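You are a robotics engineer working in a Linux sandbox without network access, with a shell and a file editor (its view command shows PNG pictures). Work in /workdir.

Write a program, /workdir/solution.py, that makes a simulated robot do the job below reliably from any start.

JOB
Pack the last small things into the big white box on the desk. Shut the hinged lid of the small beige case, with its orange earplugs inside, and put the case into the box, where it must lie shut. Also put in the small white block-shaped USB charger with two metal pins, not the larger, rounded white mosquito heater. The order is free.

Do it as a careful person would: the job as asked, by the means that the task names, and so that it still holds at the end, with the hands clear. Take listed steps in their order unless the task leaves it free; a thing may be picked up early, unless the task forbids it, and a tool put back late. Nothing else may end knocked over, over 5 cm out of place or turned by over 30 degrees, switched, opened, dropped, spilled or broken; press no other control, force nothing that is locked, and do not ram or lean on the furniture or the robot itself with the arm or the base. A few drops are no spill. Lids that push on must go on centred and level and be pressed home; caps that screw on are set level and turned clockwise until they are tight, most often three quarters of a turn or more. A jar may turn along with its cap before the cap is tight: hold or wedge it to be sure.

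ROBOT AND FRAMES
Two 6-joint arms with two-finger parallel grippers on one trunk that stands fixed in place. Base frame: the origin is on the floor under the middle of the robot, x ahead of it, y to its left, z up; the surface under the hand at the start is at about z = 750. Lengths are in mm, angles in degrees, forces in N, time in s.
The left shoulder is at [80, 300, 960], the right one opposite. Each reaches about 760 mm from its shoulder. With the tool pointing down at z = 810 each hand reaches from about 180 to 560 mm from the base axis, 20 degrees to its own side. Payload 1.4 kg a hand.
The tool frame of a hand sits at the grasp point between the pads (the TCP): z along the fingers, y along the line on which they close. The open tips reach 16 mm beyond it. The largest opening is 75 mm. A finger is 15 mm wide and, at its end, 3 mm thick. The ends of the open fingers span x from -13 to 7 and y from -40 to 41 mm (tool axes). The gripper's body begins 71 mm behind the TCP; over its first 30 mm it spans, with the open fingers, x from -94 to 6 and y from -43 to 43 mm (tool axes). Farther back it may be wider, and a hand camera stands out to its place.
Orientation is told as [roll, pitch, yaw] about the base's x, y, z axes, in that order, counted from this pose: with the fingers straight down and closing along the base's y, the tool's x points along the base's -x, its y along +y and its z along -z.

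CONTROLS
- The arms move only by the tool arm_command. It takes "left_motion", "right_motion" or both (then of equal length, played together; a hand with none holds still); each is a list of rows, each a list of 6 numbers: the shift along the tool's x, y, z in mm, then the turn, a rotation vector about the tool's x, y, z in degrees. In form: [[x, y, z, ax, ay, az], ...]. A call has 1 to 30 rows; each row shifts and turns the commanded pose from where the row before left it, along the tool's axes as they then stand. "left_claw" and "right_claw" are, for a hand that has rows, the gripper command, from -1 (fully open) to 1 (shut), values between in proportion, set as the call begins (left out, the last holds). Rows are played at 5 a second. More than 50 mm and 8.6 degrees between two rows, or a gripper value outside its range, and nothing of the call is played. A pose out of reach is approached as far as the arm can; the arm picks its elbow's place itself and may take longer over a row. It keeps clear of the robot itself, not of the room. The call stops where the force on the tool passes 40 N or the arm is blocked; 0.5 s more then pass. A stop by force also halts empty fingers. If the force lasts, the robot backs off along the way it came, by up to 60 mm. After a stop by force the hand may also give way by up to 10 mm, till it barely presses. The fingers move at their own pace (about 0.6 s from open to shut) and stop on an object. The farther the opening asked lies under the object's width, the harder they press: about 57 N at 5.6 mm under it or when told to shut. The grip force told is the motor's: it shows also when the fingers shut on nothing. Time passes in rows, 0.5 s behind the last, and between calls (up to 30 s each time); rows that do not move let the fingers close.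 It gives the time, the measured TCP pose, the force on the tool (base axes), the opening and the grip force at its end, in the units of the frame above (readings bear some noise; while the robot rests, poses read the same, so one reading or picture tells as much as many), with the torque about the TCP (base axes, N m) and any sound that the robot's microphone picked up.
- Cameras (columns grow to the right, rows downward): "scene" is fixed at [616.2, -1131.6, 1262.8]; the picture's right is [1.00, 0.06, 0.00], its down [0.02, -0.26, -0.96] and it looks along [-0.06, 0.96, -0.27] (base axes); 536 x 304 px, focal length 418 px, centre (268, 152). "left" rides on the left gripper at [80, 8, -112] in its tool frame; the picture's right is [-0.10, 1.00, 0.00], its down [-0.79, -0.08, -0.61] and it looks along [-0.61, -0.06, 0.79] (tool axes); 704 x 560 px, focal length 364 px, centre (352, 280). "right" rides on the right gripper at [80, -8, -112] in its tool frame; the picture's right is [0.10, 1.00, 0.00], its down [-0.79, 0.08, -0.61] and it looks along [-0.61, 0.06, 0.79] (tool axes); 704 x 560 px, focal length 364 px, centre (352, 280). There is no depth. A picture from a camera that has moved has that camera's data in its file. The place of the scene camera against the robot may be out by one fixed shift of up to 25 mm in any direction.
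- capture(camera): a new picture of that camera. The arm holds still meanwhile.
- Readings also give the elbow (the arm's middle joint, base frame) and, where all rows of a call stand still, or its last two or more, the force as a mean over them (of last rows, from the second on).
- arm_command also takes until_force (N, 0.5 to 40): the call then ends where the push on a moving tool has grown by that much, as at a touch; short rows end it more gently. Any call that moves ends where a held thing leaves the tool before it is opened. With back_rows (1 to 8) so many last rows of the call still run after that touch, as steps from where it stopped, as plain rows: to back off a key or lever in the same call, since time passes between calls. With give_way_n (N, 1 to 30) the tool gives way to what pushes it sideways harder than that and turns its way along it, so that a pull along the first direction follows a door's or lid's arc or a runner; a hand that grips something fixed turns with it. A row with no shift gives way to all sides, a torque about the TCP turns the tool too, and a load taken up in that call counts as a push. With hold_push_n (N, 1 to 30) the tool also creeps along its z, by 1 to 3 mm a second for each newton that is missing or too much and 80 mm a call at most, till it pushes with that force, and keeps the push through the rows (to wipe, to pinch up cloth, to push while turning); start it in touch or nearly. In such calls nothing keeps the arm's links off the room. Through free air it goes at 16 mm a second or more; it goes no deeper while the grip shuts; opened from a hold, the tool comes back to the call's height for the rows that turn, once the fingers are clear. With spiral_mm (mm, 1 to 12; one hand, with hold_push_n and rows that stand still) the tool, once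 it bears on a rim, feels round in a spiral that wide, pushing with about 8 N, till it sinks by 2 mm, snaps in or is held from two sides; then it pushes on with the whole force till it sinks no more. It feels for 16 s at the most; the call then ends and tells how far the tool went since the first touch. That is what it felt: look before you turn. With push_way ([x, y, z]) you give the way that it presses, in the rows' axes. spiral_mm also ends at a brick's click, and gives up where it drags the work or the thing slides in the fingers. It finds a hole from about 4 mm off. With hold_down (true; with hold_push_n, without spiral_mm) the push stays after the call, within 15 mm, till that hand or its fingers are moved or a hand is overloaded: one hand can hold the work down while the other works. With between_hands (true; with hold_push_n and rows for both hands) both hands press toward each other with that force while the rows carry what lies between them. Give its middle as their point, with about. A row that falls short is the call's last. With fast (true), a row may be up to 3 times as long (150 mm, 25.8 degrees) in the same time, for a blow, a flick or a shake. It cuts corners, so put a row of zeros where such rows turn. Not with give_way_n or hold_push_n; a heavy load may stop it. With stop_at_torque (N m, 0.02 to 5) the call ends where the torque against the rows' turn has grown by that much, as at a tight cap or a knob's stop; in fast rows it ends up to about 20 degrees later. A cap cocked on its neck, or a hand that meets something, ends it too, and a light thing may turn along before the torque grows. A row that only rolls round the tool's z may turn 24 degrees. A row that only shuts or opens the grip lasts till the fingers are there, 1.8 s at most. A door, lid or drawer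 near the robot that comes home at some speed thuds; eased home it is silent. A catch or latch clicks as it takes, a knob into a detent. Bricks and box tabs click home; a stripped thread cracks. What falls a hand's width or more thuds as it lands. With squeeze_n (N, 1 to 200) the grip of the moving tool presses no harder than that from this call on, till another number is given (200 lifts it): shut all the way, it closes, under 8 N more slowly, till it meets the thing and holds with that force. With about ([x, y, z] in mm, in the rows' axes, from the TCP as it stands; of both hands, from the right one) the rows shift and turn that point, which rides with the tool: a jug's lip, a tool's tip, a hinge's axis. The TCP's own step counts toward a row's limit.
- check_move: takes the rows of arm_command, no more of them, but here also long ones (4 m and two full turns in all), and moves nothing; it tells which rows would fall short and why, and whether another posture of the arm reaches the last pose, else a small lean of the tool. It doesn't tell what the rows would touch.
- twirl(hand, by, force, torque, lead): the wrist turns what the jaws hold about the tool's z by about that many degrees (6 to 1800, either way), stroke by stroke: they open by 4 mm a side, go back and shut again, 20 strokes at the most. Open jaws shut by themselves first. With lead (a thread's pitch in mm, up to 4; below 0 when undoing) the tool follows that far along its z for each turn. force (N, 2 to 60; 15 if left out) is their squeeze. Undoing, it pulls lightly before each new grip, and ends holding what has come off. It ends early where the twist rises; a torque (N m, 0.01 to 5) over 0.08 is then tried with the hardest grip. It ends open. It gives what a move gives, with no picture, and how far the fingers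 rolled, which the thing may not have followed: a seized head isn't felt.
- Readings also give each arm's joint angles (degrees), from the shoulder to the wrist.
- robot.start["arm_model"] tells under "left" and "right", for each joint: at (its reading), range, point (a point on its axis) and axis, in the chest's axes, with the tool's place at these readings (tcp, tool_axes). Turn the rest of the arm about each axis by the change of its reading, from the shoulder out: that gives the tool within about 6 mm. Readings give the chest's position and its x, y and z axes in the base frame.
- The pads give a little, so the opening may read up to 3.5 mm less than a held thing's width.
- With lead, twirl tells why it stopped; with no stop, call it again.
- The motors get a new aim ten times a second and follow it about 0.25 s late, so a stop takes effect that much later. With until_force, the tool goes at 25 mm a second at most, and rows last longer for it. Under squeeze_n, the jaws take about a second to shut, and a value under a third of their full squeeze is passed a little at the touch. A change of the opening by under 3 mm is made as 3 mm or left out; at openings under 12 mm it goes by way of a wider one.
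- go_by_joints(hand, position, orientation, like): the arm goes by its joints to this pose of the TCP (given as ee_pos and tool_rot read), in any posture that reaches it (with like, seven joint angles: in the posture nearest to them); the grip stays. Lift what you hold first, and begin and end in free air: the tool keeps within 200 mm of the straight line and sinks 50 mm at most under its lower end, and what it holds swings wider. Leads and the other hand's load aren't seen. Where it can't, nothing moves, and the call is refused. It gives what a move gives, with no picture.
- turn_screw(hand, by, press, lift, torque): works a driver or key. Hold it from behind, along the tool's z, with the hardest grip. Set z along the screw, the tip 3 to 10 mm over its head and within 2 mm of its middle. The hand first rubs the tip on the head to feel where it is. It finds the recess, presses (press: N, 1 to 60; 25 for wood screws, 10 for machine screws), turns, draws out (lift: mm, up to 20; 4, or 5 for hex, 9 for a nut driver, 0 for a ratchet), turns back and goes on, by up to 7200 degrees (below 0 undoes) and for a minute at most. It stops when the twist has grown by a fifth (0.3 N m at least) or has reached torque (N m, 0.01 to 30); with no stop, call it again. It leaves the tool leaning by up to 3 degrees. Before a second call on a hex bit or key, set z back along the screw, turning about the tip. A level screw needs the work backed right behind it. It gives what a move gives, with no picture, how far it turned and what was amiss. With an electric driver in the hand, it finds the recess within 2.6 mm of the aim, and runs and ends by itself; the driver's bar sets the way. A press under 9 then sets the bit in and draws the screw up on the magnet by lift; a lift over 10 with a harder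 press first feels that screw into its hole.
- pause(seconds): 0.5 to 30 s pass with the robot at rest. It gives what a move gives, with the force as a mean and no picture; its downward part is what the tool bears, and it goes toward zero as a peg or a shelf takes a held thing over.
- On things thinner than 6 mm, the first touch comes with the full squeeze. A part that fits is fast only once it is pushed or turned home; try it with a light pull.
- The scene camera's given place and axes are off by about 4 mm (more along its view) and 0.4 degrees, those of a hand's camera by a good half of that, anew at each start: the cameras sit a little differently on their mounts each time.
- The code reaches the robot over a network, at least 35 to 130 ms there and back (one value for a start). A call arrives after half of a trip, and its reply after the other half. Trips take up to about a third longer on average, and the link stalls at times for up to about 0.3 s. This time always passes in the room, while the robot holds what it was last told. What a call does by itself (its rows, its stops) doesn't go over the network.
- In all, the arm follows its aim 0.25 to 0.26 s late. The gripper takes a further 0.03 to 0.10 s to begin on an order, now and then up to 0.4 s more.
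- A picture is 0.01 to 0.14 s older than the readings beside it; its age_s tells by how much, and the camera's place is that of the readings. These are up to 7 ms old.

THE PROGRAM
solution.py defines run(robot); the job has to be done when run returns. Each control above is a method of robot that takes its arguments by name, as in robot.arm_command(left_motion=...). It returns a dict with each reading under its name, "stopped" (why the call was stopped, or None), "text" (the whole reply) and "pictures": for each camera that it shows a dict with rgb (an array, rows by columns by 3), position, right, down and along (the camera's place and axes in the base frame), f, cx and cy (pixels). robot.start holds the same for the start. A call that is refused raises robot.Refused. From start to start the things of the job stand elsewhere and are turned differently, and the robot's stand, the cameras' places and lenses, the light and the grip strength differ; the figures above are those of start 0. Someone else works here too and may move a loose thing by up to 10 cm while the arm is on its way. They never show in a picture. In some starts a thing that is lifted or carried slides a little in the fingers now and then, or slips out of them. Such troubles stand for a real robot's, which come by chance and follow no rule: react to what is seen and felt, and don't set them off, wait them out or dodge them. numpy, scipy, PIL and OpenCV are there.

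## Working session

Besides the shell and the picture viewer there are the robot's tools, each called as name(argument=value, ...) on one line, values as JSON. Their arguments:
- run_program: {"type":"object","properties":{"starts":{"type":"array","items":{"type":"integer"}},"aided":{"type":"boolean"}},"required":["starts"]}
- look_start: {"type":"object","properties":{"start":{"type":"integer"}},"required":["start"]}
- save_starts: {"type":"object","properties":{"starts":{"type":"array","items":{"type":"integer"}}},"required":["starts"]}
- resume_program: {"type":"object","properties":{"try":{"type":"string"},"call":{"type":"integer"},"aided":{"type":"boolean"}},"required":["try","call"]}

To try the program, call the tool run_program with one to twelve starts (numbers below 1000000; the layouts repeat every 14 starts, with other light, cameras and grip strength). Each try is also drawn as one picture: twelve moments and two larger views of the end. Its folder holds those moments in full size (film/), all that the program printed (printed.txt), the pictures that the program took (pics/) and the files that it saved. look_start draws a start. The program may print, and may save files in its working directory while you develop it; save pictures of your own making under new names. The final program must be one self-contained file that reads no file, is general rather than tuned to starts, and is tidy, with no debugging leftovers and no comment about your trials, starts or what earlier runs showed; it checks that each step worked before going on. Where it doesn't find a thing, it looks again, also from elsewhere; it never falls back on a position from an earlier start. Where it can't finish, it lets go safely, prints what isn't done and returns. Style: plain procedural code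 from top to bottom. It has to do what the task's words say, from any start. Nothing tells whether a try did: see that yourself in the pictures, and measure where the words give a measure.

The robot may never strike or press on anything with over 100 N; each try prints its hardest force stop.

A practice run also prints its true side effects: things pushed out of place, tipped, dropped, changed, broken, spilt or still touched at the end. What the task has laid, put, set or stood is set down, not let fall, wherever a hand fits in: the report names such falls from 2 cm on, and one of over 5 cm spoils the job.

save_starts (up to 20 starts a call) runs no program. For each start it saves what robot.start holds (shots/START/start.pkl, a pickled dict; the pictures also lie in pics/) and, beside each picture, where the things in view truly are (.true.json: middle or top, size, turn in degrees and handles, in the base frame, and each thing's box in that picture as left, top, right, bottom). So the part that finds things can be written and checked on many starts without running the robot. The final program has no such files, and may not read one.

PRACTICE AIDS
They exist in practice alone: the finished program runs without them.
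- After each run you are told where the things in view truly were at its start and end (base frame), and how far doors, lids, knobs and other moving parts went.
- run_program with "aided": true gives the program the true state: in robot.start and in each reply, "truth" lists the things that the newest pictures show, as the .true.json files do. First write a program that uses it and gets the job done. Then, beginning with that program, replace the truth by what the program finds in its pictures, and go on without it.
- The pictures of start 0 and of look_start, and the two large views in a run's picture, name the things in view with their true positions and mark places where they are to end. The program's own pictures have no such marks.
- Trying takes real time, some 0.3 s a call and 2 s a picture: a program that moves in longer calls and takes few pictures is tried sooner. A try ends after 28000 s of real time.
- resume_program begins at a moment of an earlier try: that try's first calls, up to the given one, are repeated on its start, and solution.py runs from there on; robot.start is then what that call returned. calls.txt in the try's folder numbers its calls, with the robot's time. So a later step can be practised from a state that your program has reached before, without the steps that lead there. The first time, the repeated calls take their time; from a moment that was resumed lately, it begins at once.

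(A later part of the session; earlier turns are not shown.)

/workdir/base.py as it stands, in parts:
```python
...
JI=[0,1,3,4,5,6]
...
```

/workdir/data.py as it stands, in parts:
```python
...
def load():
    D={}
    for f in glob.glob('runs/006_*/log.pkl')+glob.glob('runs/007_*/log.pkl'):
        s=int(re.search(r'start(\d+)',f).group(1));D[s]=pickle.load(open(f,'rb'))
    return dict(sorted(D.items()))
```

```bash
cd /workdir && cat opt1.py && cat data.py && cat t9.py && cat solution.py && cat mont.py; nproc; free -g
```

```text
from base import *
from scipy.optimize import minimize
import sys
st=pickle.load(open('shots/1/start.pkl','rb'))
A={h:Arm(st,h) for h in('left','right')}
np.set_printoptions(precision=1,suppress=True,linewidth=200)
def spheres(h,w,cam=True):
    s=8 if h=='left' else -8
    S=[]
    for z in np.arange(-95,-200,-5): S.append((-44,0,z,29))
    for x in np.linspace(-84,-4,5):
        for y in np.linspace(-35,35,8): S.append((x,y,-79,10))
    for sg in(-1,1):
        for t in np.linspace(0,1,7):
            S.append((-3-12*t,sg*(w/2+2+8*t),10-70*t,4+7*t))
            S.append((-3-45*t,sg*(w/2+2+8*t),10-70*t,4+7*t))
    if cam:
        for x in np.arange(-15,85,5): S.append((x,s*(x+44)/124,-118,6))
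        S.append((86,s,-120,17))
    return np.array(S,float)
def clear(P,r,c,yaw=-1):
    L=(P-np.r_[c,0])@rot([0,0,1],yaw)
    a=np.abs(L[:,:2])-[114-1.5,151.5-1.5]
    out=np.linalg.norm(np.maximum(a,0),axis=1)+np.minimum(a.max(1),0)
    d=np.hypot(np.maximum(np.abs(out)-1.5,0),np.maximum(L[:,2]-875,0))
    return d-r
rng=np.random.default_rng(0)
def solve(h,c,beta,m,cam,q3min=24,w=45):
    S=spheres(h,w,cam);a=A[h]
    def cons(q):
        p,R=a.fk(q)
        L=(p-np.r_[c,0])@rot([0,0,1],-1)
        return np.r_[clear(S[:,:3]@R.T+p,S[:,3],c)-m,111-30-abs(L[0]),148-30-abs(L[1]),100*(np.sin(np.radians(beta))-R[2,1]),100*(np.sin(np.radians(beta))+R[2,1])]
    res=[]
    for k in range(30):
        q0=np.array([rng.uniform(12,30),rng.uniform(70,82),q3min,rng.uniform(20,60),rng.uniform(40,140),rng.uniform(-115,115)])
        b=[tuple(x) for x in a.rng];b[2]=(q3min,100)
        r=minimize(lambda q:a.fk(q)[0][2]/10,q0,method='SLSQP',bounds=b,constraints={'type':'ineq','fun':cons},options={'maxiter':100})
        if cons(r.x).min()>-0.3: res.append((r.fun*10,r.x))
    res.sort(key=lambda x:x[0]);last=None;n=0
    for z,q in res:
        if last is not None and any(np.abs(q-l).max()<15 for l in last): continue
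        last=(last or [])+[q];p,R=a.fk(q)
        print(h,c,'beta',beta,'m',m,'cam',cam,'q',q,'p',p,'rpy',R2rpy(R));n+=1
        if n>1:break
if __name__=='__main__':
  for c in([736,-13],[736,-63]):
    for cam in(True,False):
        for beta in(2,20,60):
            solve('right',c,beta,3,cam)
  solve('left',[736,-13],2,3,True);solve('left',[736,-13],60,3,True)
import pickle,glob,re
import numpy as np
def load():
    D={}
    for f in glob.glob('runs/006_*/log.pkl')+glob.glob('runs/007_*/log.pkl'):
        s=int(re.search(r'start(\d+)',f).group(1));D[s]=pickle.load(open(f,'rb'))
    return dict(sorted(D.items()))
import vis2
from vis2 import *
from data import *
np.set_printoptions(precision=1,suppress=True,linewidth=220)
D=load();F=pickle.load(open('fits.pkl','rb'));ims=[];store=[];allE={}
for s,(st,log) in D.items():
    a=Arm(st,'right');dy=-50 if s==0 else 0
    Vs=[make_view(*l[2:],'right') for l in log]
    for k,V in enumerate(Vs): V['obs']=F[s,k][1]
    use=[k for k in(0,1,2,3,4,5,6,12,13) if F[s,k][2]>2.7]
    cal,box,r=calibrate(a,np.zeros(27),np.array([736,-13.+dy,-1]),[Vs[k] for k in use])
    print(s,'cost %.1f'%r.cost,box,cal[:6],cal[18:21],cal[24:])
    tw=lambda p:np.r_[(rz(box[2]+1)@(np.array(p)-[736,-13,0]))[:2]+box[:2],DESK]
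    for kind,p,yaw,ks in(('case',[480,50,0],0,(1,5,6,9,10,11)),('charger',[500,-138,0],91,(1,3,6,7,8,9))):
        o=''
        for k in ks:
            V=Vs[k];add_pale(V);cam=true_camera(a,cal,V);x0=np.r_[tw(p),yaw+box[2]+1,100]
            x,sc,obs=refine_thing(V,cam,kind,x0,.01)
            if sc>0: o+=' %s %.2f'%((x-x0)[[0,1,3,4] if kind=='case' else [0,1,3]],sc)
            if sc>.3: store.append((s,k,kind,{n:V[n] for n in('f','c')},cam,x,obs))
            if s in(3,5,13) and k>=6:
                c=project(V,cam,x[:3]+[0,0,20]);c0=np.clip(c-80,0,[544,400]).astype(int)
                im=cv2.resize(V['rgb'][c0[1]:c0[1]+160,c0[0]:c0[0]+160,::-1],None,fx=2,fy=2,interpolation=cv2.INTER_CUBIC)
                for i,U in outlines(V,cam,kind,x): cv2.polylines(im,[np.int32((U-c0+.5)*2*16-8)],True,(255,0,255),1,cv2.LINE_AA,4)
                ims.append(im)
        print('   ',kind[:4],o)
pickle.dump(store,open('things.pkl','wb'))
cv2.imwrite('m.png',np.vstack([np.hstack(ims[i:i+4]) for i in (0,4,8,20)]))
import numpy as np, pickle
from scipy.spatial.transform import Rotation as Rot
R0=np.diag([-1.,1,-1])
def rpy2R(r): return Rot.from_euler('xyz',r,degrees=True).as_matrix()@R0
def R2rpy(R): return Rot.from_matrix(R@R0).as_euler('xyz',degrees=True)
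def pose(r,h): return np.array(r[h+'_ee_pos'],float),rpy2R(r[h+'_tool_rot'])
def rows_to(p,R,p1,R1,step=30,ang=7):
    rv=Rot.from_matrix(R.T@R1).as_rotvec()
    n=int(max(1,np.ceil(np.linalg.norm(p1-p)/step),np.ceil(np.degrees(np.linalg.norm(rv))/ang)))
    rows=[];Rc=R
    for i in range(n):
        rows.append([float(v) for v in list(Rc.T@(p1-p)/n)+list(np.degrees(rv/n))])
        Rc=Rc@Rot.from_rotvec(rv/n).as_matrix()
    return rows
JI=[0,1,3,4,5,6]
def rot(ax,deg):
    a=np.radians(deg);x,y,z=ax;K=np.array([[0,-z,y],[z,0,-x],[-y,x,0]])
    return np.eye(3)+np.sin(a)*K+(1-np.cos(a))*K@K
class Arm:
    def __init__(s,start,h):
        m=start['arm_model'][h];o=np.array(start['chest position'])
        s.at=np.array(m['at'])[JI];s.rng=np.array(m['range'])[JI]
        s.pt=np.array(m['point'])[JI]+o;s.ax=np.array(m['axis'])[JI];s.ax/=np.linalg.norm(s.ax,axis=1)[:,None]
        s.tcp=np.array(m['tcp'])+o;u,_,v=np.linalg.svd(np.array(m['tool_axes']).T);s.R=u@v
    def fk(s,q,full=False):
        R=np.eye(3);t=np.zeros(3);P=[];A=[]
        for i in range(6):
            P.append(R@s.pt[i]+t);A.append(R@s.ax[i])
            Q=rot(s.ax[i],q[i]-s.at[i])
            t=t+R@(s.pt[i]-Q@s.pt[i]);R=R@Q
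        if full: return R@s.tcp+t,R@s.R,np.array(P),np.array(A)
        return R@s.tcp+t,R@s.R
    def ik(s,p,R,q=None):
        q=s.at.copy() if q is None else np.array(q,float)
        for it in range(80):
            p0,Rc,P,A=s.fk(q,True)
            e=np.r_[p-p0,200*Rot.from_matrix(R@Rc.T).as_rotvec()]
            if np.abs(e).max()<0.05: break
            J=np.r_[np.cross(A,p0-P).T,200*A.T]
            d=np.degrees(np.linalg.solve(J.T@J+4*np.eye(6),J.T@e))
            q=q+d*min(1,15/np.abs(d).max())
            q=np.clip(q,s.rng[:,0],s.rng[:,1]); q[2]=max(q[2],15)
        return q,np.abs(e).max()
POSES=[([400,-220,1000],[0,-20,15],1),
([450,-120,1000],[0,-32,0],1),
([440,10,980],[0,-32,-5],1),
([480,-200,990],[-25,0,85],1),
([500,-60,980],[25,-15,-50],1),
([450,-300,980],[0,-30,35],1),
([470,-130,860],[0,-10,0],-1),
([500,-170,860],[0,-20,90],-1),
([500,-160,815],[0,-41,90],-1),
([450,-80,880],[0,-25,30],-1),
([450,50,860],[0,-20,0],-1),
([450,50,815],[0,-41,0],-1),
([520,-50,960],[0,-41,0],0),
([620,-110,960],[0,-43,0],0),
([675,-110,925],[0,-46,0],0),
([620,-130,980],[-35,0,100],1),
([620,-110,980],[35,-5,-80],1),
]
def run(robot):
    np.set_printoptions(precision=1,suppress=True)
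    h='right';r=robot.start;a=Arm(r,h)
    q=np.array(r[h+'_joint angles'])[JI];cmd=pose(r,h)
    log=[]
    for p,o,claw in POSES:
        q1,e=a.ik(np.array(p,float),rpy2R(o),[20,60,60,40,90,0])
        n=int(np.ceil(np.abs(q1-q).max()/5.0))+1
        rows=[]
        for t in np.linspace(0,1,n+1)[1:]:
            nx=a.fk(q+(q1-q)*t);rows+=rows_to(*cmd,*nx,45,8.3);cmd=nx
        while rows:
            r=robot.arm_command(right_motion=rows[:30],right_claw=claw);rows=rows[30:]
            if r['stopped']: print(r['stopped'])
        if not r['text'].startswith('time') or not r['text'].endswith(']]'): print(r['text'][-200:])
        q=q1
        qm=np.array(r[h+'_joint angles'])[JI]
        print(p,qm-q1)
        c=robot.capture(camera=h)
        log.append((h,q1,r,c))
    pickle.dump((robot.start,log),open('log.pkl','wb'))
import sys
from PIL import Image, ImageDraw
out=sys.argv[1]; nc=int(sys.argv[2]); sc=float(sys.argv[3]); fs=sys.argv[4:]
ims=[Image.open(f).convert('RGB') for f in fs]
w=int(max(i.width for i in ims)*sc);h=int(max(i.height for i in ims)*sc)
W=Image.new('RGB',(w*nc,h*((len(ims)+nc-1)//nc)))
for k,(i,f) in enumerate(zip(ims,fs)):
    j=i.resize((int(i.width*sc),int(i.height*sc)),Image.LANCZOS)
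    ImageDraw.Draw(j).text((3,3),'/'.join(f.split('/')[-3:]),fill=(255,255,0))
    W.paste(j,(w*(k%nc),h*(k//nc)))
W.save(out)
2
               total        used        free      shared  buff/cache   available
Mem:               3           0           3           0           0           3
Swap:              0           0           0
```

```bash
cd /workdir && ls runs runs/* | head -100; ls runs/006_*start3/pics | head -40; python3 -c "
import pickle
st=pickle.load(open('shots/1/start.pkl','rb'))
print(st.keys()); print(st['text']); print(st['arm_model']['right'])
"; cat shots/1/*right*.true.json 2>/dev/null | head -50; ls shots/1 pics | head -20
```

```text
runs:
002_start1
003_start4
004_start1
005_start1
006_start3
007_start0
007_start11
007_start13
007_start2
007_start4
007_start5
007_start7
007_start9

runs/002_start1:
calls.txt
film
film.png
log.pkl
pics
printed.txt
solution.py

runs/003_start4:
calls.txt
film
film.png
pics
printed.txt
solution.py

runs/004_start1:
calls.txt
film
film.png
pics
printed.txt
solution.py

runs/005_start1:
calls.txt
film
film.png
pics
printed.txt
solution.py

runs/006_start3:
calls.txt
film
film.png
log.pkl
pics
printed.txt
solution.py

runs/007_start0:
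calls.txt
film
film.png
log.pkl
pics
printed.txt
solution.py

runs/007_start11:
calls.txt
film
film.png
log.pkl
pics
printed.txt
solution.py

runs/007_start13:
calls.txt
film
film.png
log.pkl
pics
printed.txt
solution.py

runs/007_start2:
calls.txt
film
film.png
log.pkl
pics
printed.txt
solution.py

runs/007_start4:
calls.txt
film
film.png
log.pkl
pics
printed.txt
000_left.json
000_left.png
000_right.json
000_right.png
000_scene.json
000_scene.png
002_right.json
002_right.png
004_right.json
004_right.png
007_right.json
007_right.png
010_right.json
010_right.png
013_right.json
013_right.png
016_right.json
016_right.png
018_right.json
018_right.png
021_right.json
021_right.png
023_right.json
023_right.png
026_right.json
026_right.png
028_right.json
028_right.png
031_right.json
031_right.png
033_right.json
033_right.png
035_right.json
035_right.png
038_right.json
038_right.png
040_right.json
040_right.png
044_right.json
044_right.png
dict_keys(['stopped', 'text', 'time_s', 'left_ee_pos', 'left_tool_rot', 'left_wrist_force', 'left_ft_torque', 'left_grip_width', 'left_grip_force', 'left_joint angles', 'left_elbow', 'right_ee_pos', 'right_tool_rot', 'right_wrist_force', 'right_ft_torque', 'right_grip_width', 'right_grip_force', 'right_joint angles', 'right_elbow', 'chest position', 'chest axes', 'pictures', 'arm_model'])
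time_s: 0.0
left_ee_pos: [398.2, 297.0, 885.5]
left_tool_rot: [-0.4, -0.3, -0.6]
left_wrist_force: [0.2, 0.3, 0.1]
left_ft_torque: [0.02, -0.01, -0.01]
left_grip_width: 75.0
left_grip_force: 0.0
left_joint angles: [0.3, 26.7, 0.0, 93.2, 59.8, 89.6, -0.2]
left_elbow: [199.1, 299.0, 1196.0]
right_ee_pos: [397.4, -299.7, 884.4]
right_tool_rot: [-0.4, 0.0, 0.5]
right_wrist_force: [0.4, -0.1, 0.3]
right_ft_torque: [-0.02, -0.01, 0.01]
right_grip_width: 75.0
right_grip_force: 0.1
right_joint angles: [0.3, 26.8, 0.0, 93.3, 59.9, 90.4, -0.2]
right_elbow: [199.1, -299.1, 1196.1]
chest position: [0.0, 0.1, 959.8]
chest axes: [[1.0, 0.0, 0.0], [0.0, 1.0, 0.0], [0.0, 0.0, 1.0]]
{'at': [0.25, 26.83, 0.0, 93.26, 59.87, 90.37, -0.21], 'range': [[-148.0, 173.0], [-88.0, 118.0], [0.0, 0.0], [2.0, 175.0], [-88.0, 88.0], [2.0, 178.0], [-118.0, 118.0]], 'point': [[60.0, -300.0, -40.9], [80.0, -299.9, 0.0], [80.0, -299.9, 0.0], [199.2, -299.4, 235.6], [441.2, -298.3, 164.7], [480.8, -298.2, 90.7], [441.3, -298.6, 55.4]], 'axis': [[0.0, 0.0, 1.0], [-0.0044, 1.0, 0.0], [0.0, 0.0, 0.0], [-0.0044, 1.0, 0.0], [-0.0044, 1.0, 0.0], [-1.0, -0.0044, -0.0008], [0.0008, -0.0064, -1.0]], 'slides': [False, False, False, False, False, False, False], 'tcp': [397.4, -299.8, -75.7], 'tool_axes': [[-1.0, -0.0081, -0.0007], [-0.0081, 0.9999, -0.0064], [0.0008, -0.0064, -1.0]]}
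pics:

shots/1:
pics
start.pkl
```

View /workdir/start0/pics/000_scene.png

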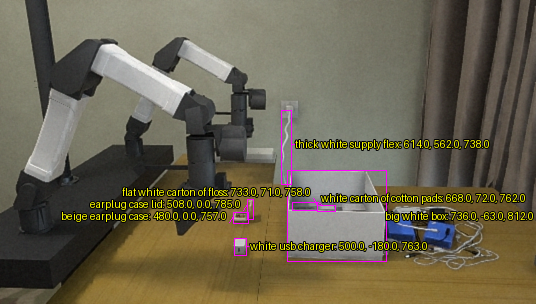

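```bash
cd /workdir && python3 mont.py m.png 3 0.8 runs/006_start3/pics/{000,002,004,007,010,013,016,033,035}_right.png
```

```text
(no output)
```

View /workdir/m.png

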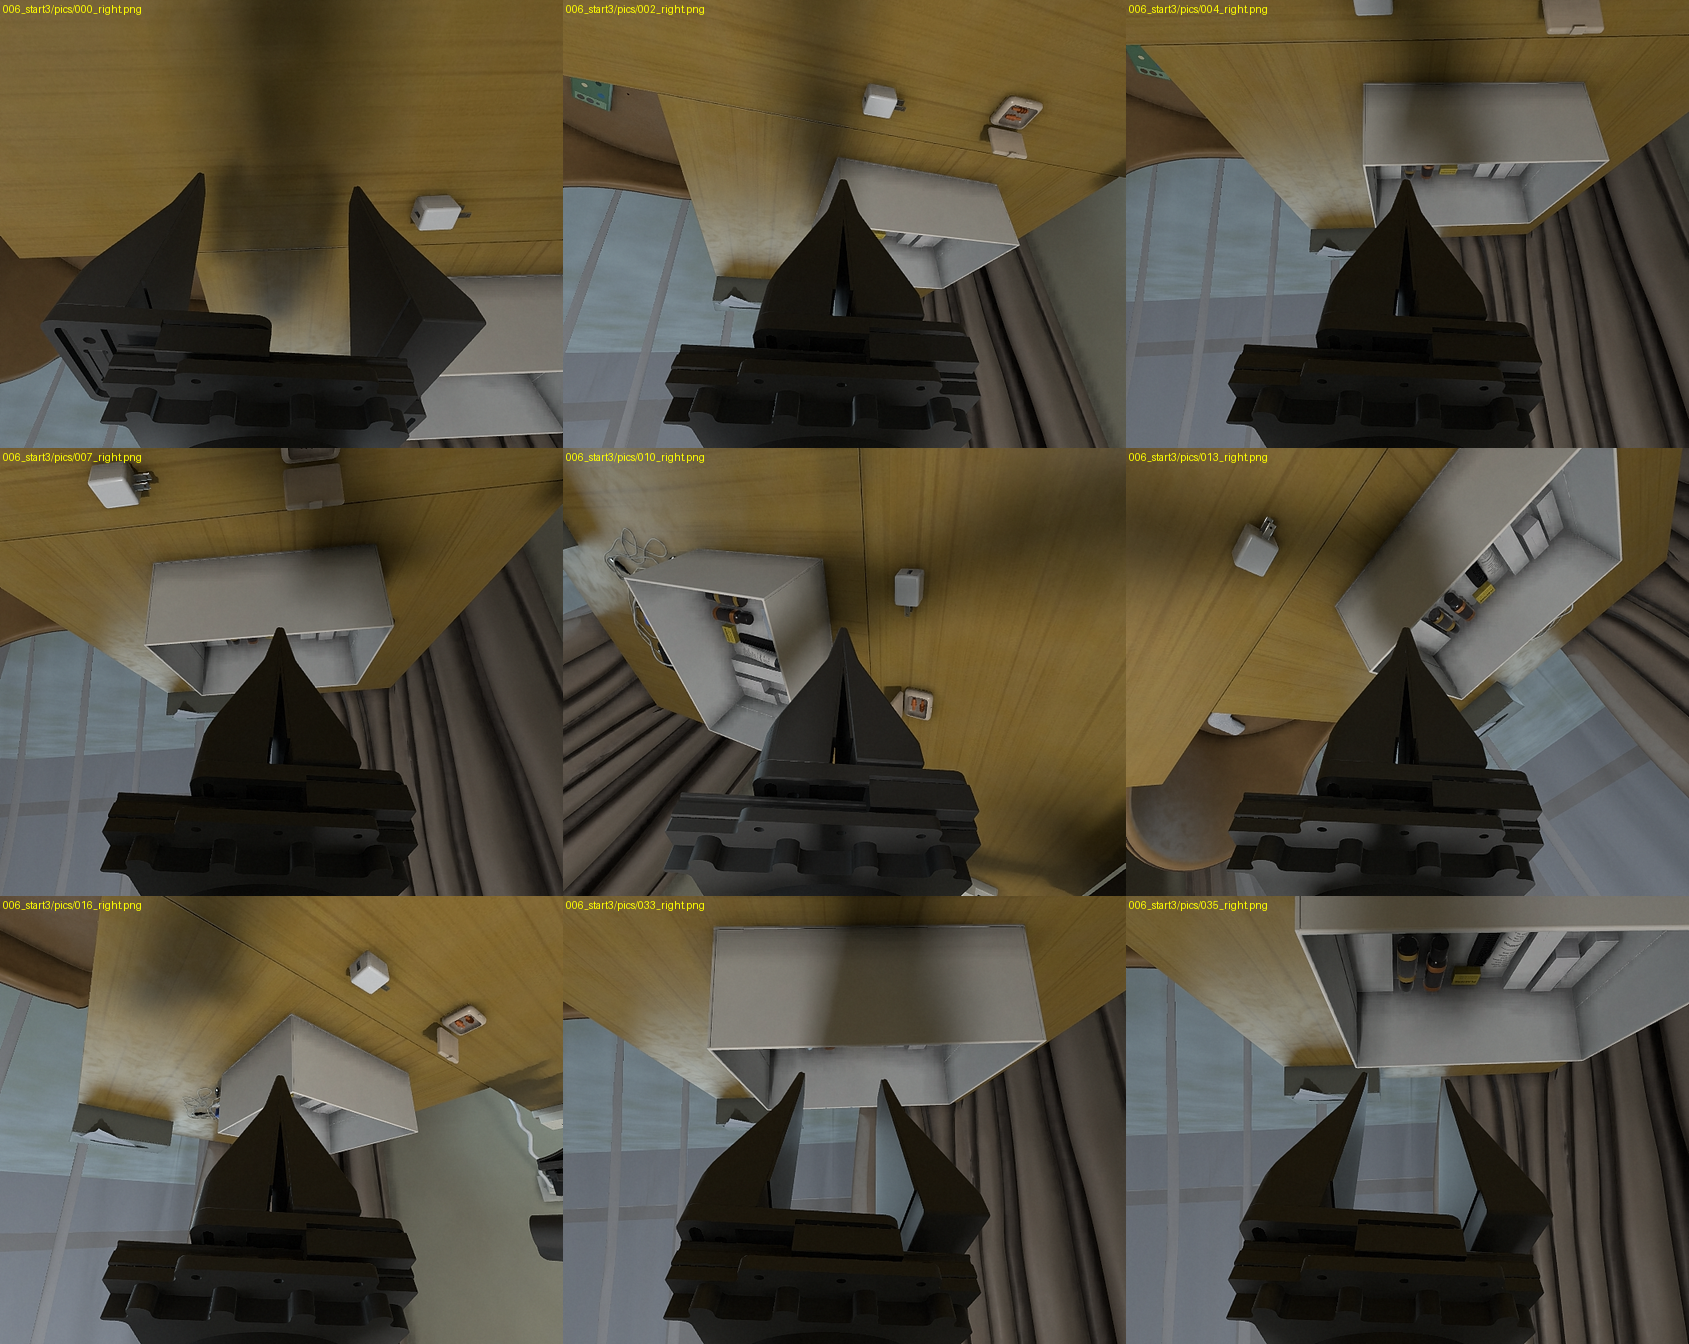

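```bash
cd /workdir && cat > t10.py <<'E'
from base import *
from data import *
np.set_printoptions(precision=2,suppress=True,linewidth=200)
D=load()
for s,(st,log) in D.items():
    qp=np.array(st['right_joint angles'])[JI];E=[];S=[];Q=[]
    for h,q,r,c in log[:14]:
        qm=np.array(r['right_joint angles'])[JI];E.append(q-qm);S.append(np.where(np.abs(q-qp)>2,np.sign(q-qp),np.nan));qp=q;Q.append(q)
    E=np.array(E);S=np.array(S)
    up=np.array([E[S[:,i]>0,i].mean() for i in range(6)]);dn=np.array([E[S[:,i]<0,i].mean() for i in range(6)])
    sd=np.array([np.sqrt((E[S[:,i]>0,i].var()+E[S[:,i]<0,i].var())/2) for i in range(6)])
    print(s,'lag',(up-dn)/2,'bias',(up+dn)/2,'sd',sd)
    if s==3: print(np.c_[np.array(Q)[:,1:3],S[:,1:3],E[:,1:3]]);print(r.keys());print(c.keys());print(r['text'])
E
python3 t10.py; cut -c1-330 runs/005_start1/printed.txt | head -30
```

```text
0 lag [0.13 0.72 0.49 0.28 0.41 0.28] bias [-0.02  0.27 -0.61  0.27  0.04 -0.04] sd [0.1  0.49 0.66 0.38 0.13 0.16]
2 lag [0.11 0.71 0.49 0.48 0.29 0.26] bias [ 0.07  0.2  -0.41  0.2   0.04  0.01] sd [0.24 0.24 0.51 0.32 0.15 0.16]
3 lag [0.16 0.65 0.39 0.29 0.29 0.37] bias [-0.04  0.03 -0.09 -0.12  0.02 -0.09] sd [0.07 0.2  0.25 0.26 0.17 0.09]
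[[ 8.04 91.33 -1.     nan -0.46 -0.67]
 [16.85 83.21  1.   -1.    0.45 -0.29]
 [36.85 57.48  1.   -1.    0.95 -1.12]
 [18.5  85.58 -1.    1.   -0.5   0.08]
 [28.64 72.74  1.   -1.    0.34 -0.06]
 [11.26 93.76 -1.    1.   -0.64  0.36]
 [42.43 72.89  1.   -1.    0.53 -0.31]
 [43.03 71.74   nan   nan  0.53 -0.36]
 [44.75 83.57   nan  1.    0.85  0.17]
 [28.39 92.91 -1.    1.   -0.81  0.41]
 [56.97 47.07  1.   -1.    0.97 -0.63]
 [45.23 85.06 -1.    1.   -0.77  0.46]
 [32.69 72.92 -1.   -1.   -0.51 -0.58]
 [48.02 48.72  1.   -1.    0.82 -0.38]]
dict_keys(['stopped', 'text', 'time_s', 'left_ee_pos', 'left_tool_rot', 'left_wrist_force', 'left_ft_torque', 'left_grip_width', 'left_grip_force', 'left_joint angles', 'left_elbow', 'right_ee_pos', 'right_tool_rot', 'right_wrist_force', 'right_ft_torque', 'right_grip_width', 'right_grip_force', 'right_joint angles', 'right_elbow', "right joints allow a turn about the tool's z of", 'chest position', 'chest axes', 'truth', 'pictures'])
dict_keys(['stopped', 'text', 'taken', 'truth', 'pictures'])
time_s: 45.2
left_ee_pos: [397.8, 301.5, 885.5]
left_tool_rot: [-0.3, -0.2, 0.2]
left_wrist_force: [0.8, 1.0, 0.6]
left_ft_torque: [0.01, -0.01, -0.01]
left_grip_width: 74.9
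left_grip_force: 0.0
left_joint angles: [-0.4, 26.7, 0.0, 93.2, 59.9, 89.7, -0.2]
left_elbow: [198.9, 300.8, 1195.9]
right_ee_pos: [617.8, -109.0, 965.0]
right_tool_rot: [0.4, -43.3, -0.6]
right_wrist_force: [-5.5, -2.1, -2.0]
right_ft_torque: [0.05, -0.05, -0.07]
right_grip_width: 38.0
right_grip_force: 0.0
right_joint angles: [21.8, 47.2, 0.0, 49.1, 42.5, 104.8, 16.7]
right_elbow: [257.9, -221.1, 1139.1]
right joints allow a turn about the tool's z of: [100.0, -130.0]
chest position: [0.1, -0.0, 960.1]
chest axes: [[1.0, 0.0, 0.0], [0.0, 1.0, 0.0], [0.0, 0.0, 1.0]]
4 lag [0.21 0.68 0.4  0.23 0.33 0.29] bias [-0.04 -0.03 -0.09 -0.09  0.09  0.01] sd [0.08 0.26 0.36 0.24 0.14 0.14]
5 lag [0.1  0.84 0.44 0.35 0.26 0.29] bias [-0.05  0.13 -0.37  0.04  0.02 -0.07] sd [0.12 0.31 0.49 0.21 0.17 0.14]
7 lag [0.17 0.77 0.65 0.41 0.33 0.28] bias [ 0.    0.18 -0.43  0.15  0.05 -0.02] sd [0.1  0.23 0.28 0.19 0.16 0.11]
9 lag [0.17 0.68 0.47 0.31 0.4  0.3 ] bias [ 0.03  0.26 -0.53  0.2   0.1  -0.05] sd [0.11 0.29 0.41 0.32 0.15 0.19]
11 lag [0.14 0.77 0.38 0.34 0.29 0.35] bias [-0.    0.09 -0.31  0.06  0.12 -0.02] sd [0.12 0.26 0.49 0.39 0.15 0.1 ]
13 lag [0.12 0.73 0.34 0.32 0.39 0.36] bias [ 0.04  0.16 -0.28 -0.05  0.06 -0.06] sd [0.12 0.25 0.39 0.23 0.16 0.19]
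GO [ 470. -100.  900.] [0, -35, 0] ik 0.0 q3 98 -> [468.4, -100.1, 902.1] [0.5, -35.0, -0.1] [0.5, -0.2, 0.6] 20.9  [] (100.0, ([480.0, 50.0, 757.0], -90.0, 0))
GO [525.  50. 850.] [0, -35, 0] ik 0.0 q3 47 -> [526.7, 50.2, 855.9] [0.8, -35.4, -0.3] [-10.4, -9.9, -1.0] 20.9  [] (100.0, ([480.0, 50.0, 757.0], -90.0, 0))
GO [526.4  50.  800.5] [0, -35, 0] ik 0.0 q3 53 -> [528.6, 51.6, 809.7] [1.0, -35.5, -0.5] [-0.8, 0.6, 1.6] 20.9  [] (100.0, ([480.0, 50.0, 757.0], -90.0, 0))
GO [517.9  50.  797.7] [0, -35, 0] ik 0.0 q3 57 -> [517.7, 47.3, 790.3] [-0.4, -34.4, 0.2] [6.0, 3.5, -1.5] 20.9  [] (85.8, ([472.0, 49.0, 757.0], -91.0, 0))
GO [510.6  50.  803.3] [0, -35, 0] ik 0.0 q3 59 -> [509.6, 48.0, 794.4] [-0.5, -34.1, 0.5] [6.1, 5.2, -0.9] 20.9  [] (80.4, ([471.0, 50.0, 757.0], -90.0, 0))
GO [502.1  50.  806.8] [0, -35, 0] ik 0.0 q3 62 -> [501.3, 48.4, 799.0] [-0.5, -34.2, 0.4] [7.2, 5.5, -2.3] 20.9  [] (75.0, ([470.0, 50.0, 757.0], -90.0, 0))
GO [493.  50. 808.] [0, -35, 0] ik 0.0 q3 65 -> [492.5, 47.5, 799.6] [-0.6, -34.2, 0.4] [6.4, 6.3, -1.5] 20.9  [] (65.3, ([469.0, 50.0, 757.0], -90.0, 0))
GO [484.   50.  806.8] [0, -35, 0] ik 0.0 q3 69 -> [482.6, 48.6, 798.3] [-0.5, -34.3, 0.4] [5.0, 4.6, -1.8] 20.9  [] (51.0, ([469.0, 50.0, 757.0], -89.0, 0))
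GO [475.5  50.  803.3] [0, -35, 0] ik 0.0 q3 72 -> [475.1, 47.5, 795.5] [-0.5, -34.3, 0.4] [5.5, 5.4, -1.0] 20.9  [] (14.6, ([468.0, 50.0, 757.0], -89.0, 0))
GO [468.2  50.  797.7] [0, -35, 0] ik 0.0 q3 74 -> [469.4, 47.9, 791.9] [-0.3, -34.7, 0.1] [5.0, 4.7, -0.5] 20.9  [] (-0.0, ([468.0, 50.0, 757.0], -89.0, 0))
GO [462.6  50.  790.4] [0, -35, 0] ik 0.0 q3 76 -> [468.0, 49.0, 791.1] [-0.1, -35.7, -0.3] [5.3, 4.7, 0.4] 20.9  [] (-0.0, ([467.0, 50.0, 757.0], -89.0, 0))
GO [460.1  50.  784.9] [0, -35, 0] ik 0.0 q3 77 -> [468.5, 50.4, 790.6] [0.4, -36.7, -0.7] [5.1, 5.4, 0.9] 20.9  [] (-0.0, ([468.0, 51.0, 757.0], -89.0, 0))
GO [460.1  50.  780.9] [0, -35, 0] ik 0.0 q3 77 -> [468.5, 50.8, 790.1] [0.4, -36.8, -0.7] [1.5, 0.0, 4.2] 20.9  [] (-0.0, ([468.0, 52.0, 757.0], -89.0, 0))
GO [460.1  50.  776.9] [0, -35, 0] ik 0.0 q3 77 -> [469.2, 51.8, 789.9] [0.8, -37.1, -0.9] [3.2, 1.3, 3.5] 20.9  [] (-0.0, ([469.0, 53.0, 757.0], -89.0, 0))
GO [460.1  50.  772.9] [0, -35, 0] ik 0.0 q3 77 -> [470.3, 52.8, 789.7] [1.2, -37.4, -1.2] [2.7, 1.3, 5.1] 20.9  [] (-0.0, ([470.0, 54.0, 757.0], -89.0, 0))
GO [460.1  50.  768.9] [0, -35, 0] ik 0.0 q3 77 -> [470.9, 53.7, 789.6] [1.5, -37.7, -1.4] [0.9, -0.8, 3.7] 20.9  [] (-0.0, ([471.0, 55.0, 757.0], -89.0, 0))
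GO [460.1  50.  764.9] [0, -35, 0] ik 0.0 q3 77 -> [472.2, 54.8, 789.1] [1.9, -38.0, -1.6] [-0.9, 0.3, 6.8] 20.9  [] (-0.0, ([473.0, 56.0, 757.0], -89.0, 0))
GO [460.1  50.  760.9] [0, -35, 0] ik 0.0 q3 78 -> [473.2, 56.1, 788.9] [2.3, -38.3, -1.9] [-2.0, -2.3, 7.3] 20.9  [] (-0.0, ([474.0, 57.0, 757.0], -89.0, 0))
GO [460.1  50.  756.9] [0, -35, 0] ik 0.0 q3 78 -> [475.1, 57.4, 788.6] [2.8, -38.9, -2.3] [0.1, -0.4, 7.5] 21.2  [] (-0.0, ([476.0, 59.0, 757.0], -89.0, 0))
GO [440.  50. 850.] [0, -35, 0] ik 0.0 q3 78 -> [440.8, 44.8, 839.1] [-1.5, -34.9, 0.5] [1.2, -0.6, -3.0] 20.9  [] (-0.0, ([460.0, 51.0, 757.0], -89.0, 0))
GO [400.  50. 850.] [0, -10, 0] ik 0.0 q3 53 -> [400.0, 50.6, 853.3] [0.1, -10.8, 0.2] [-7.9, -6.9, -1.0] 74.8  [] (-0.0, ([460.0, 51.0, 757.0], -89.0, 0))
```

```bash
cd /workdir && cat t6.py; cat runs/006_start3/pics/002_right.json; python3 - <<'E'
import pickle
st,log=pickle.load(open('/workdir/runs/006_start3/log.pkl','rb'))
for t in log[0][3]['truth']: print(t)
print({k:v for k,v in log[0][3].items() if k not in('truth','pictures')})
import scipy,cv2,numpy;print(scipy.__version__,cv2.__version__,numpy.__version__)
E
```

```text
from vis import *
from data import *
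import sys
np.set_printoptions(precision=1,suppress=True,linewidth=200)
D=load();rng=np.random.default_rng(0)
out={}
def draw(V,cam):
    im=V['rgb'][...,::-1].copy()
    for a,b,k in box_edges(cam[0]):
        U=project(V,cam,a+np.linspace(0,1,20)[:,None]*(b-a))
        for u in U: cv2.circle(im,tuple(np.int32(np.clip(u,-999,9999)*16)),16,(255,0,255) if k=='rim' else (0,255,0),-1,cv2.LINE_AA,4)
    return im
for s,(st,log) in D.items():
    box=np.array([736,-63 if s==0 else -13,750,-1.])
    prev=np.zeros(6);ims=[]
    for k,(h,q1,r,c) in enumerate(log):
        V=make_view(r,c,h)
        cam=lambda x:in_frame(camera(V,V['p']+x[:3],V['R']@rv(x[3:])),box)
        best=(-1,None)
        for tr in range(14 if k==0 else 5):
            x=prev+(rng.normal(size=6)*[5,5,5,3,3,3] if tr else 0)*(1 if k==0 else .5)
            for reach in(30,15,6,3):
                obs,sc=trace_box(V,cam(x),reach)
                if len(obs)<2: break
                x=least_squares(lambda x:np.r_[edge_errors(V,cam(x),obs)*2,(x-prev)/[15,15,15,5,5,5]],x,loss='soft_l1').x
            if sc>best[0]: best=(sc,x,obs)
        sc,x,obs=best
        if k<2: prev=x
        e=edge_errors(V,cam(x),obs) if len(obs) else np.zeros(1)
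        out[s,k]=(x,obs,sc)
        if s in(2,3): print(s,k,x,'%.1f'%sc,len(obs)//2,'%.2f'%np.sqrt((e**2).mean()))
        ims.append(cv2.resize(draw(V,cam(x)),None,fx=.6,fy=.6,interpolation=cv2.INTER_AREA))
    ims=ims[:6]+ims[7:]
    cv2.imwrite(f'fit{s}.png',np.vstack([np.hstack(ims[i:i+4]) for i in range(0,16,4)]))
pickle.dump(out,open('fits.pkl','wb'))
{"position": [294.5, -256.6, 1073.4], "right": [-0.3373, 0.9408, -0.0327], "down": [0.5016, 0.2089, 0.8395], "along": [0.7967, 0.2667, -0.5423], "f": 363.9, "cx": 352.0, "cy": 280.0, "age_s": 0.03}{'name': 'earplug case lid', 'centre': [508.0, 50.0, 785.0], 'moves': 'turns', 'axis': [0.0, 1.0, 0.0], 'pivot': [501.0, 50.0, 765.0], 'now': 100.0, 'shut_open': [0.0, 115.0]}
{'name': 'beige earplug case', 'centre': [480.0, 50.0, 757.0], 'size': [52.0, 40.0, 15.0], 'yaw': -90.0, 'tilt': 0, 'foot_top_z': [750.0, 765.0]}
{'name': 'big white box', 'centre': [736.0, -13.0, 812.0], 'size': [303.0, 228.0, 125.0], 'yaw': -91.0, 'tilt': 0, 'foot_top_z': [750.0, 875.0]}
{'name': 'white usb charger', 'centre': [500.0, -130.0, 763.0], 'size': [26.0, 28.0, 52.0], 'yaw': -89.0, 'tilt': 90, 'foot_top_z': [750.0, 776.0]}
{'name': 'orange earplug', 'centre': [474.0, 50.0, 759.0], 'size': [8.0, 8.0, 24.0], 'yaw': 0.0, 'tilt': 90, 'foot_top_z': [755.0, 763.0]}
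{'name': 'orange earplug', 'centre': [486.0, 50.0, 759.0], 'size': [8.0, 8.0, 24.0], 'yaw': -179.0, 'tilt': 90, 'foot_top_z': [755.0, 763.0]}
{'name': 'white carton of cotton pads', 'centre': [668.0, 122.0, 762.0], 'size': [26.0, 75.0, 19.0], 'yaw': -91.0, 'tilt': 0, 'foot_top_z': [753.0, 772.0]}
{'name': 'flat white carton of floss', 'centre': [733.0, 121.0, 758.0], 'size': [26.0, 53.0, 10.0], 'yaw': -91.0, 'tilt': 0, 'foot_top_z': [753.0, 763.0]}
{'name': 'thick white supply flex', 'centre': [614.0, 612.0, 738.0], 'corners': [[660.0, 362.0, 642.0], [615.0, 851.0, 930.0], [615.0, 851.0, 930.0], [660.0, 362.0, 642.0]], 'top_z': 930.0}
{'name': 'slim white toothbrush carton', 'centre': [739.0, 53.0, 762.0], 'size': [30.0, 216.0, 19.0], 'yaw': -91.0, 'tilt': 0, 'foot_top_z': [753.0, 772.0]}
{'name': 'cap of the shampoo tube', 'centre': [722.0, 21.0, 767.0], 'size': [23.0, 23.0, 17.0], 'yaw': -92.0, 'tilt': 83, 'foot_top_z': [754.0, 779.0]}
{'stopped': None, 'text': 'taken', 'taken': ''}
1.16.1 4.12.0 2.3.5
```

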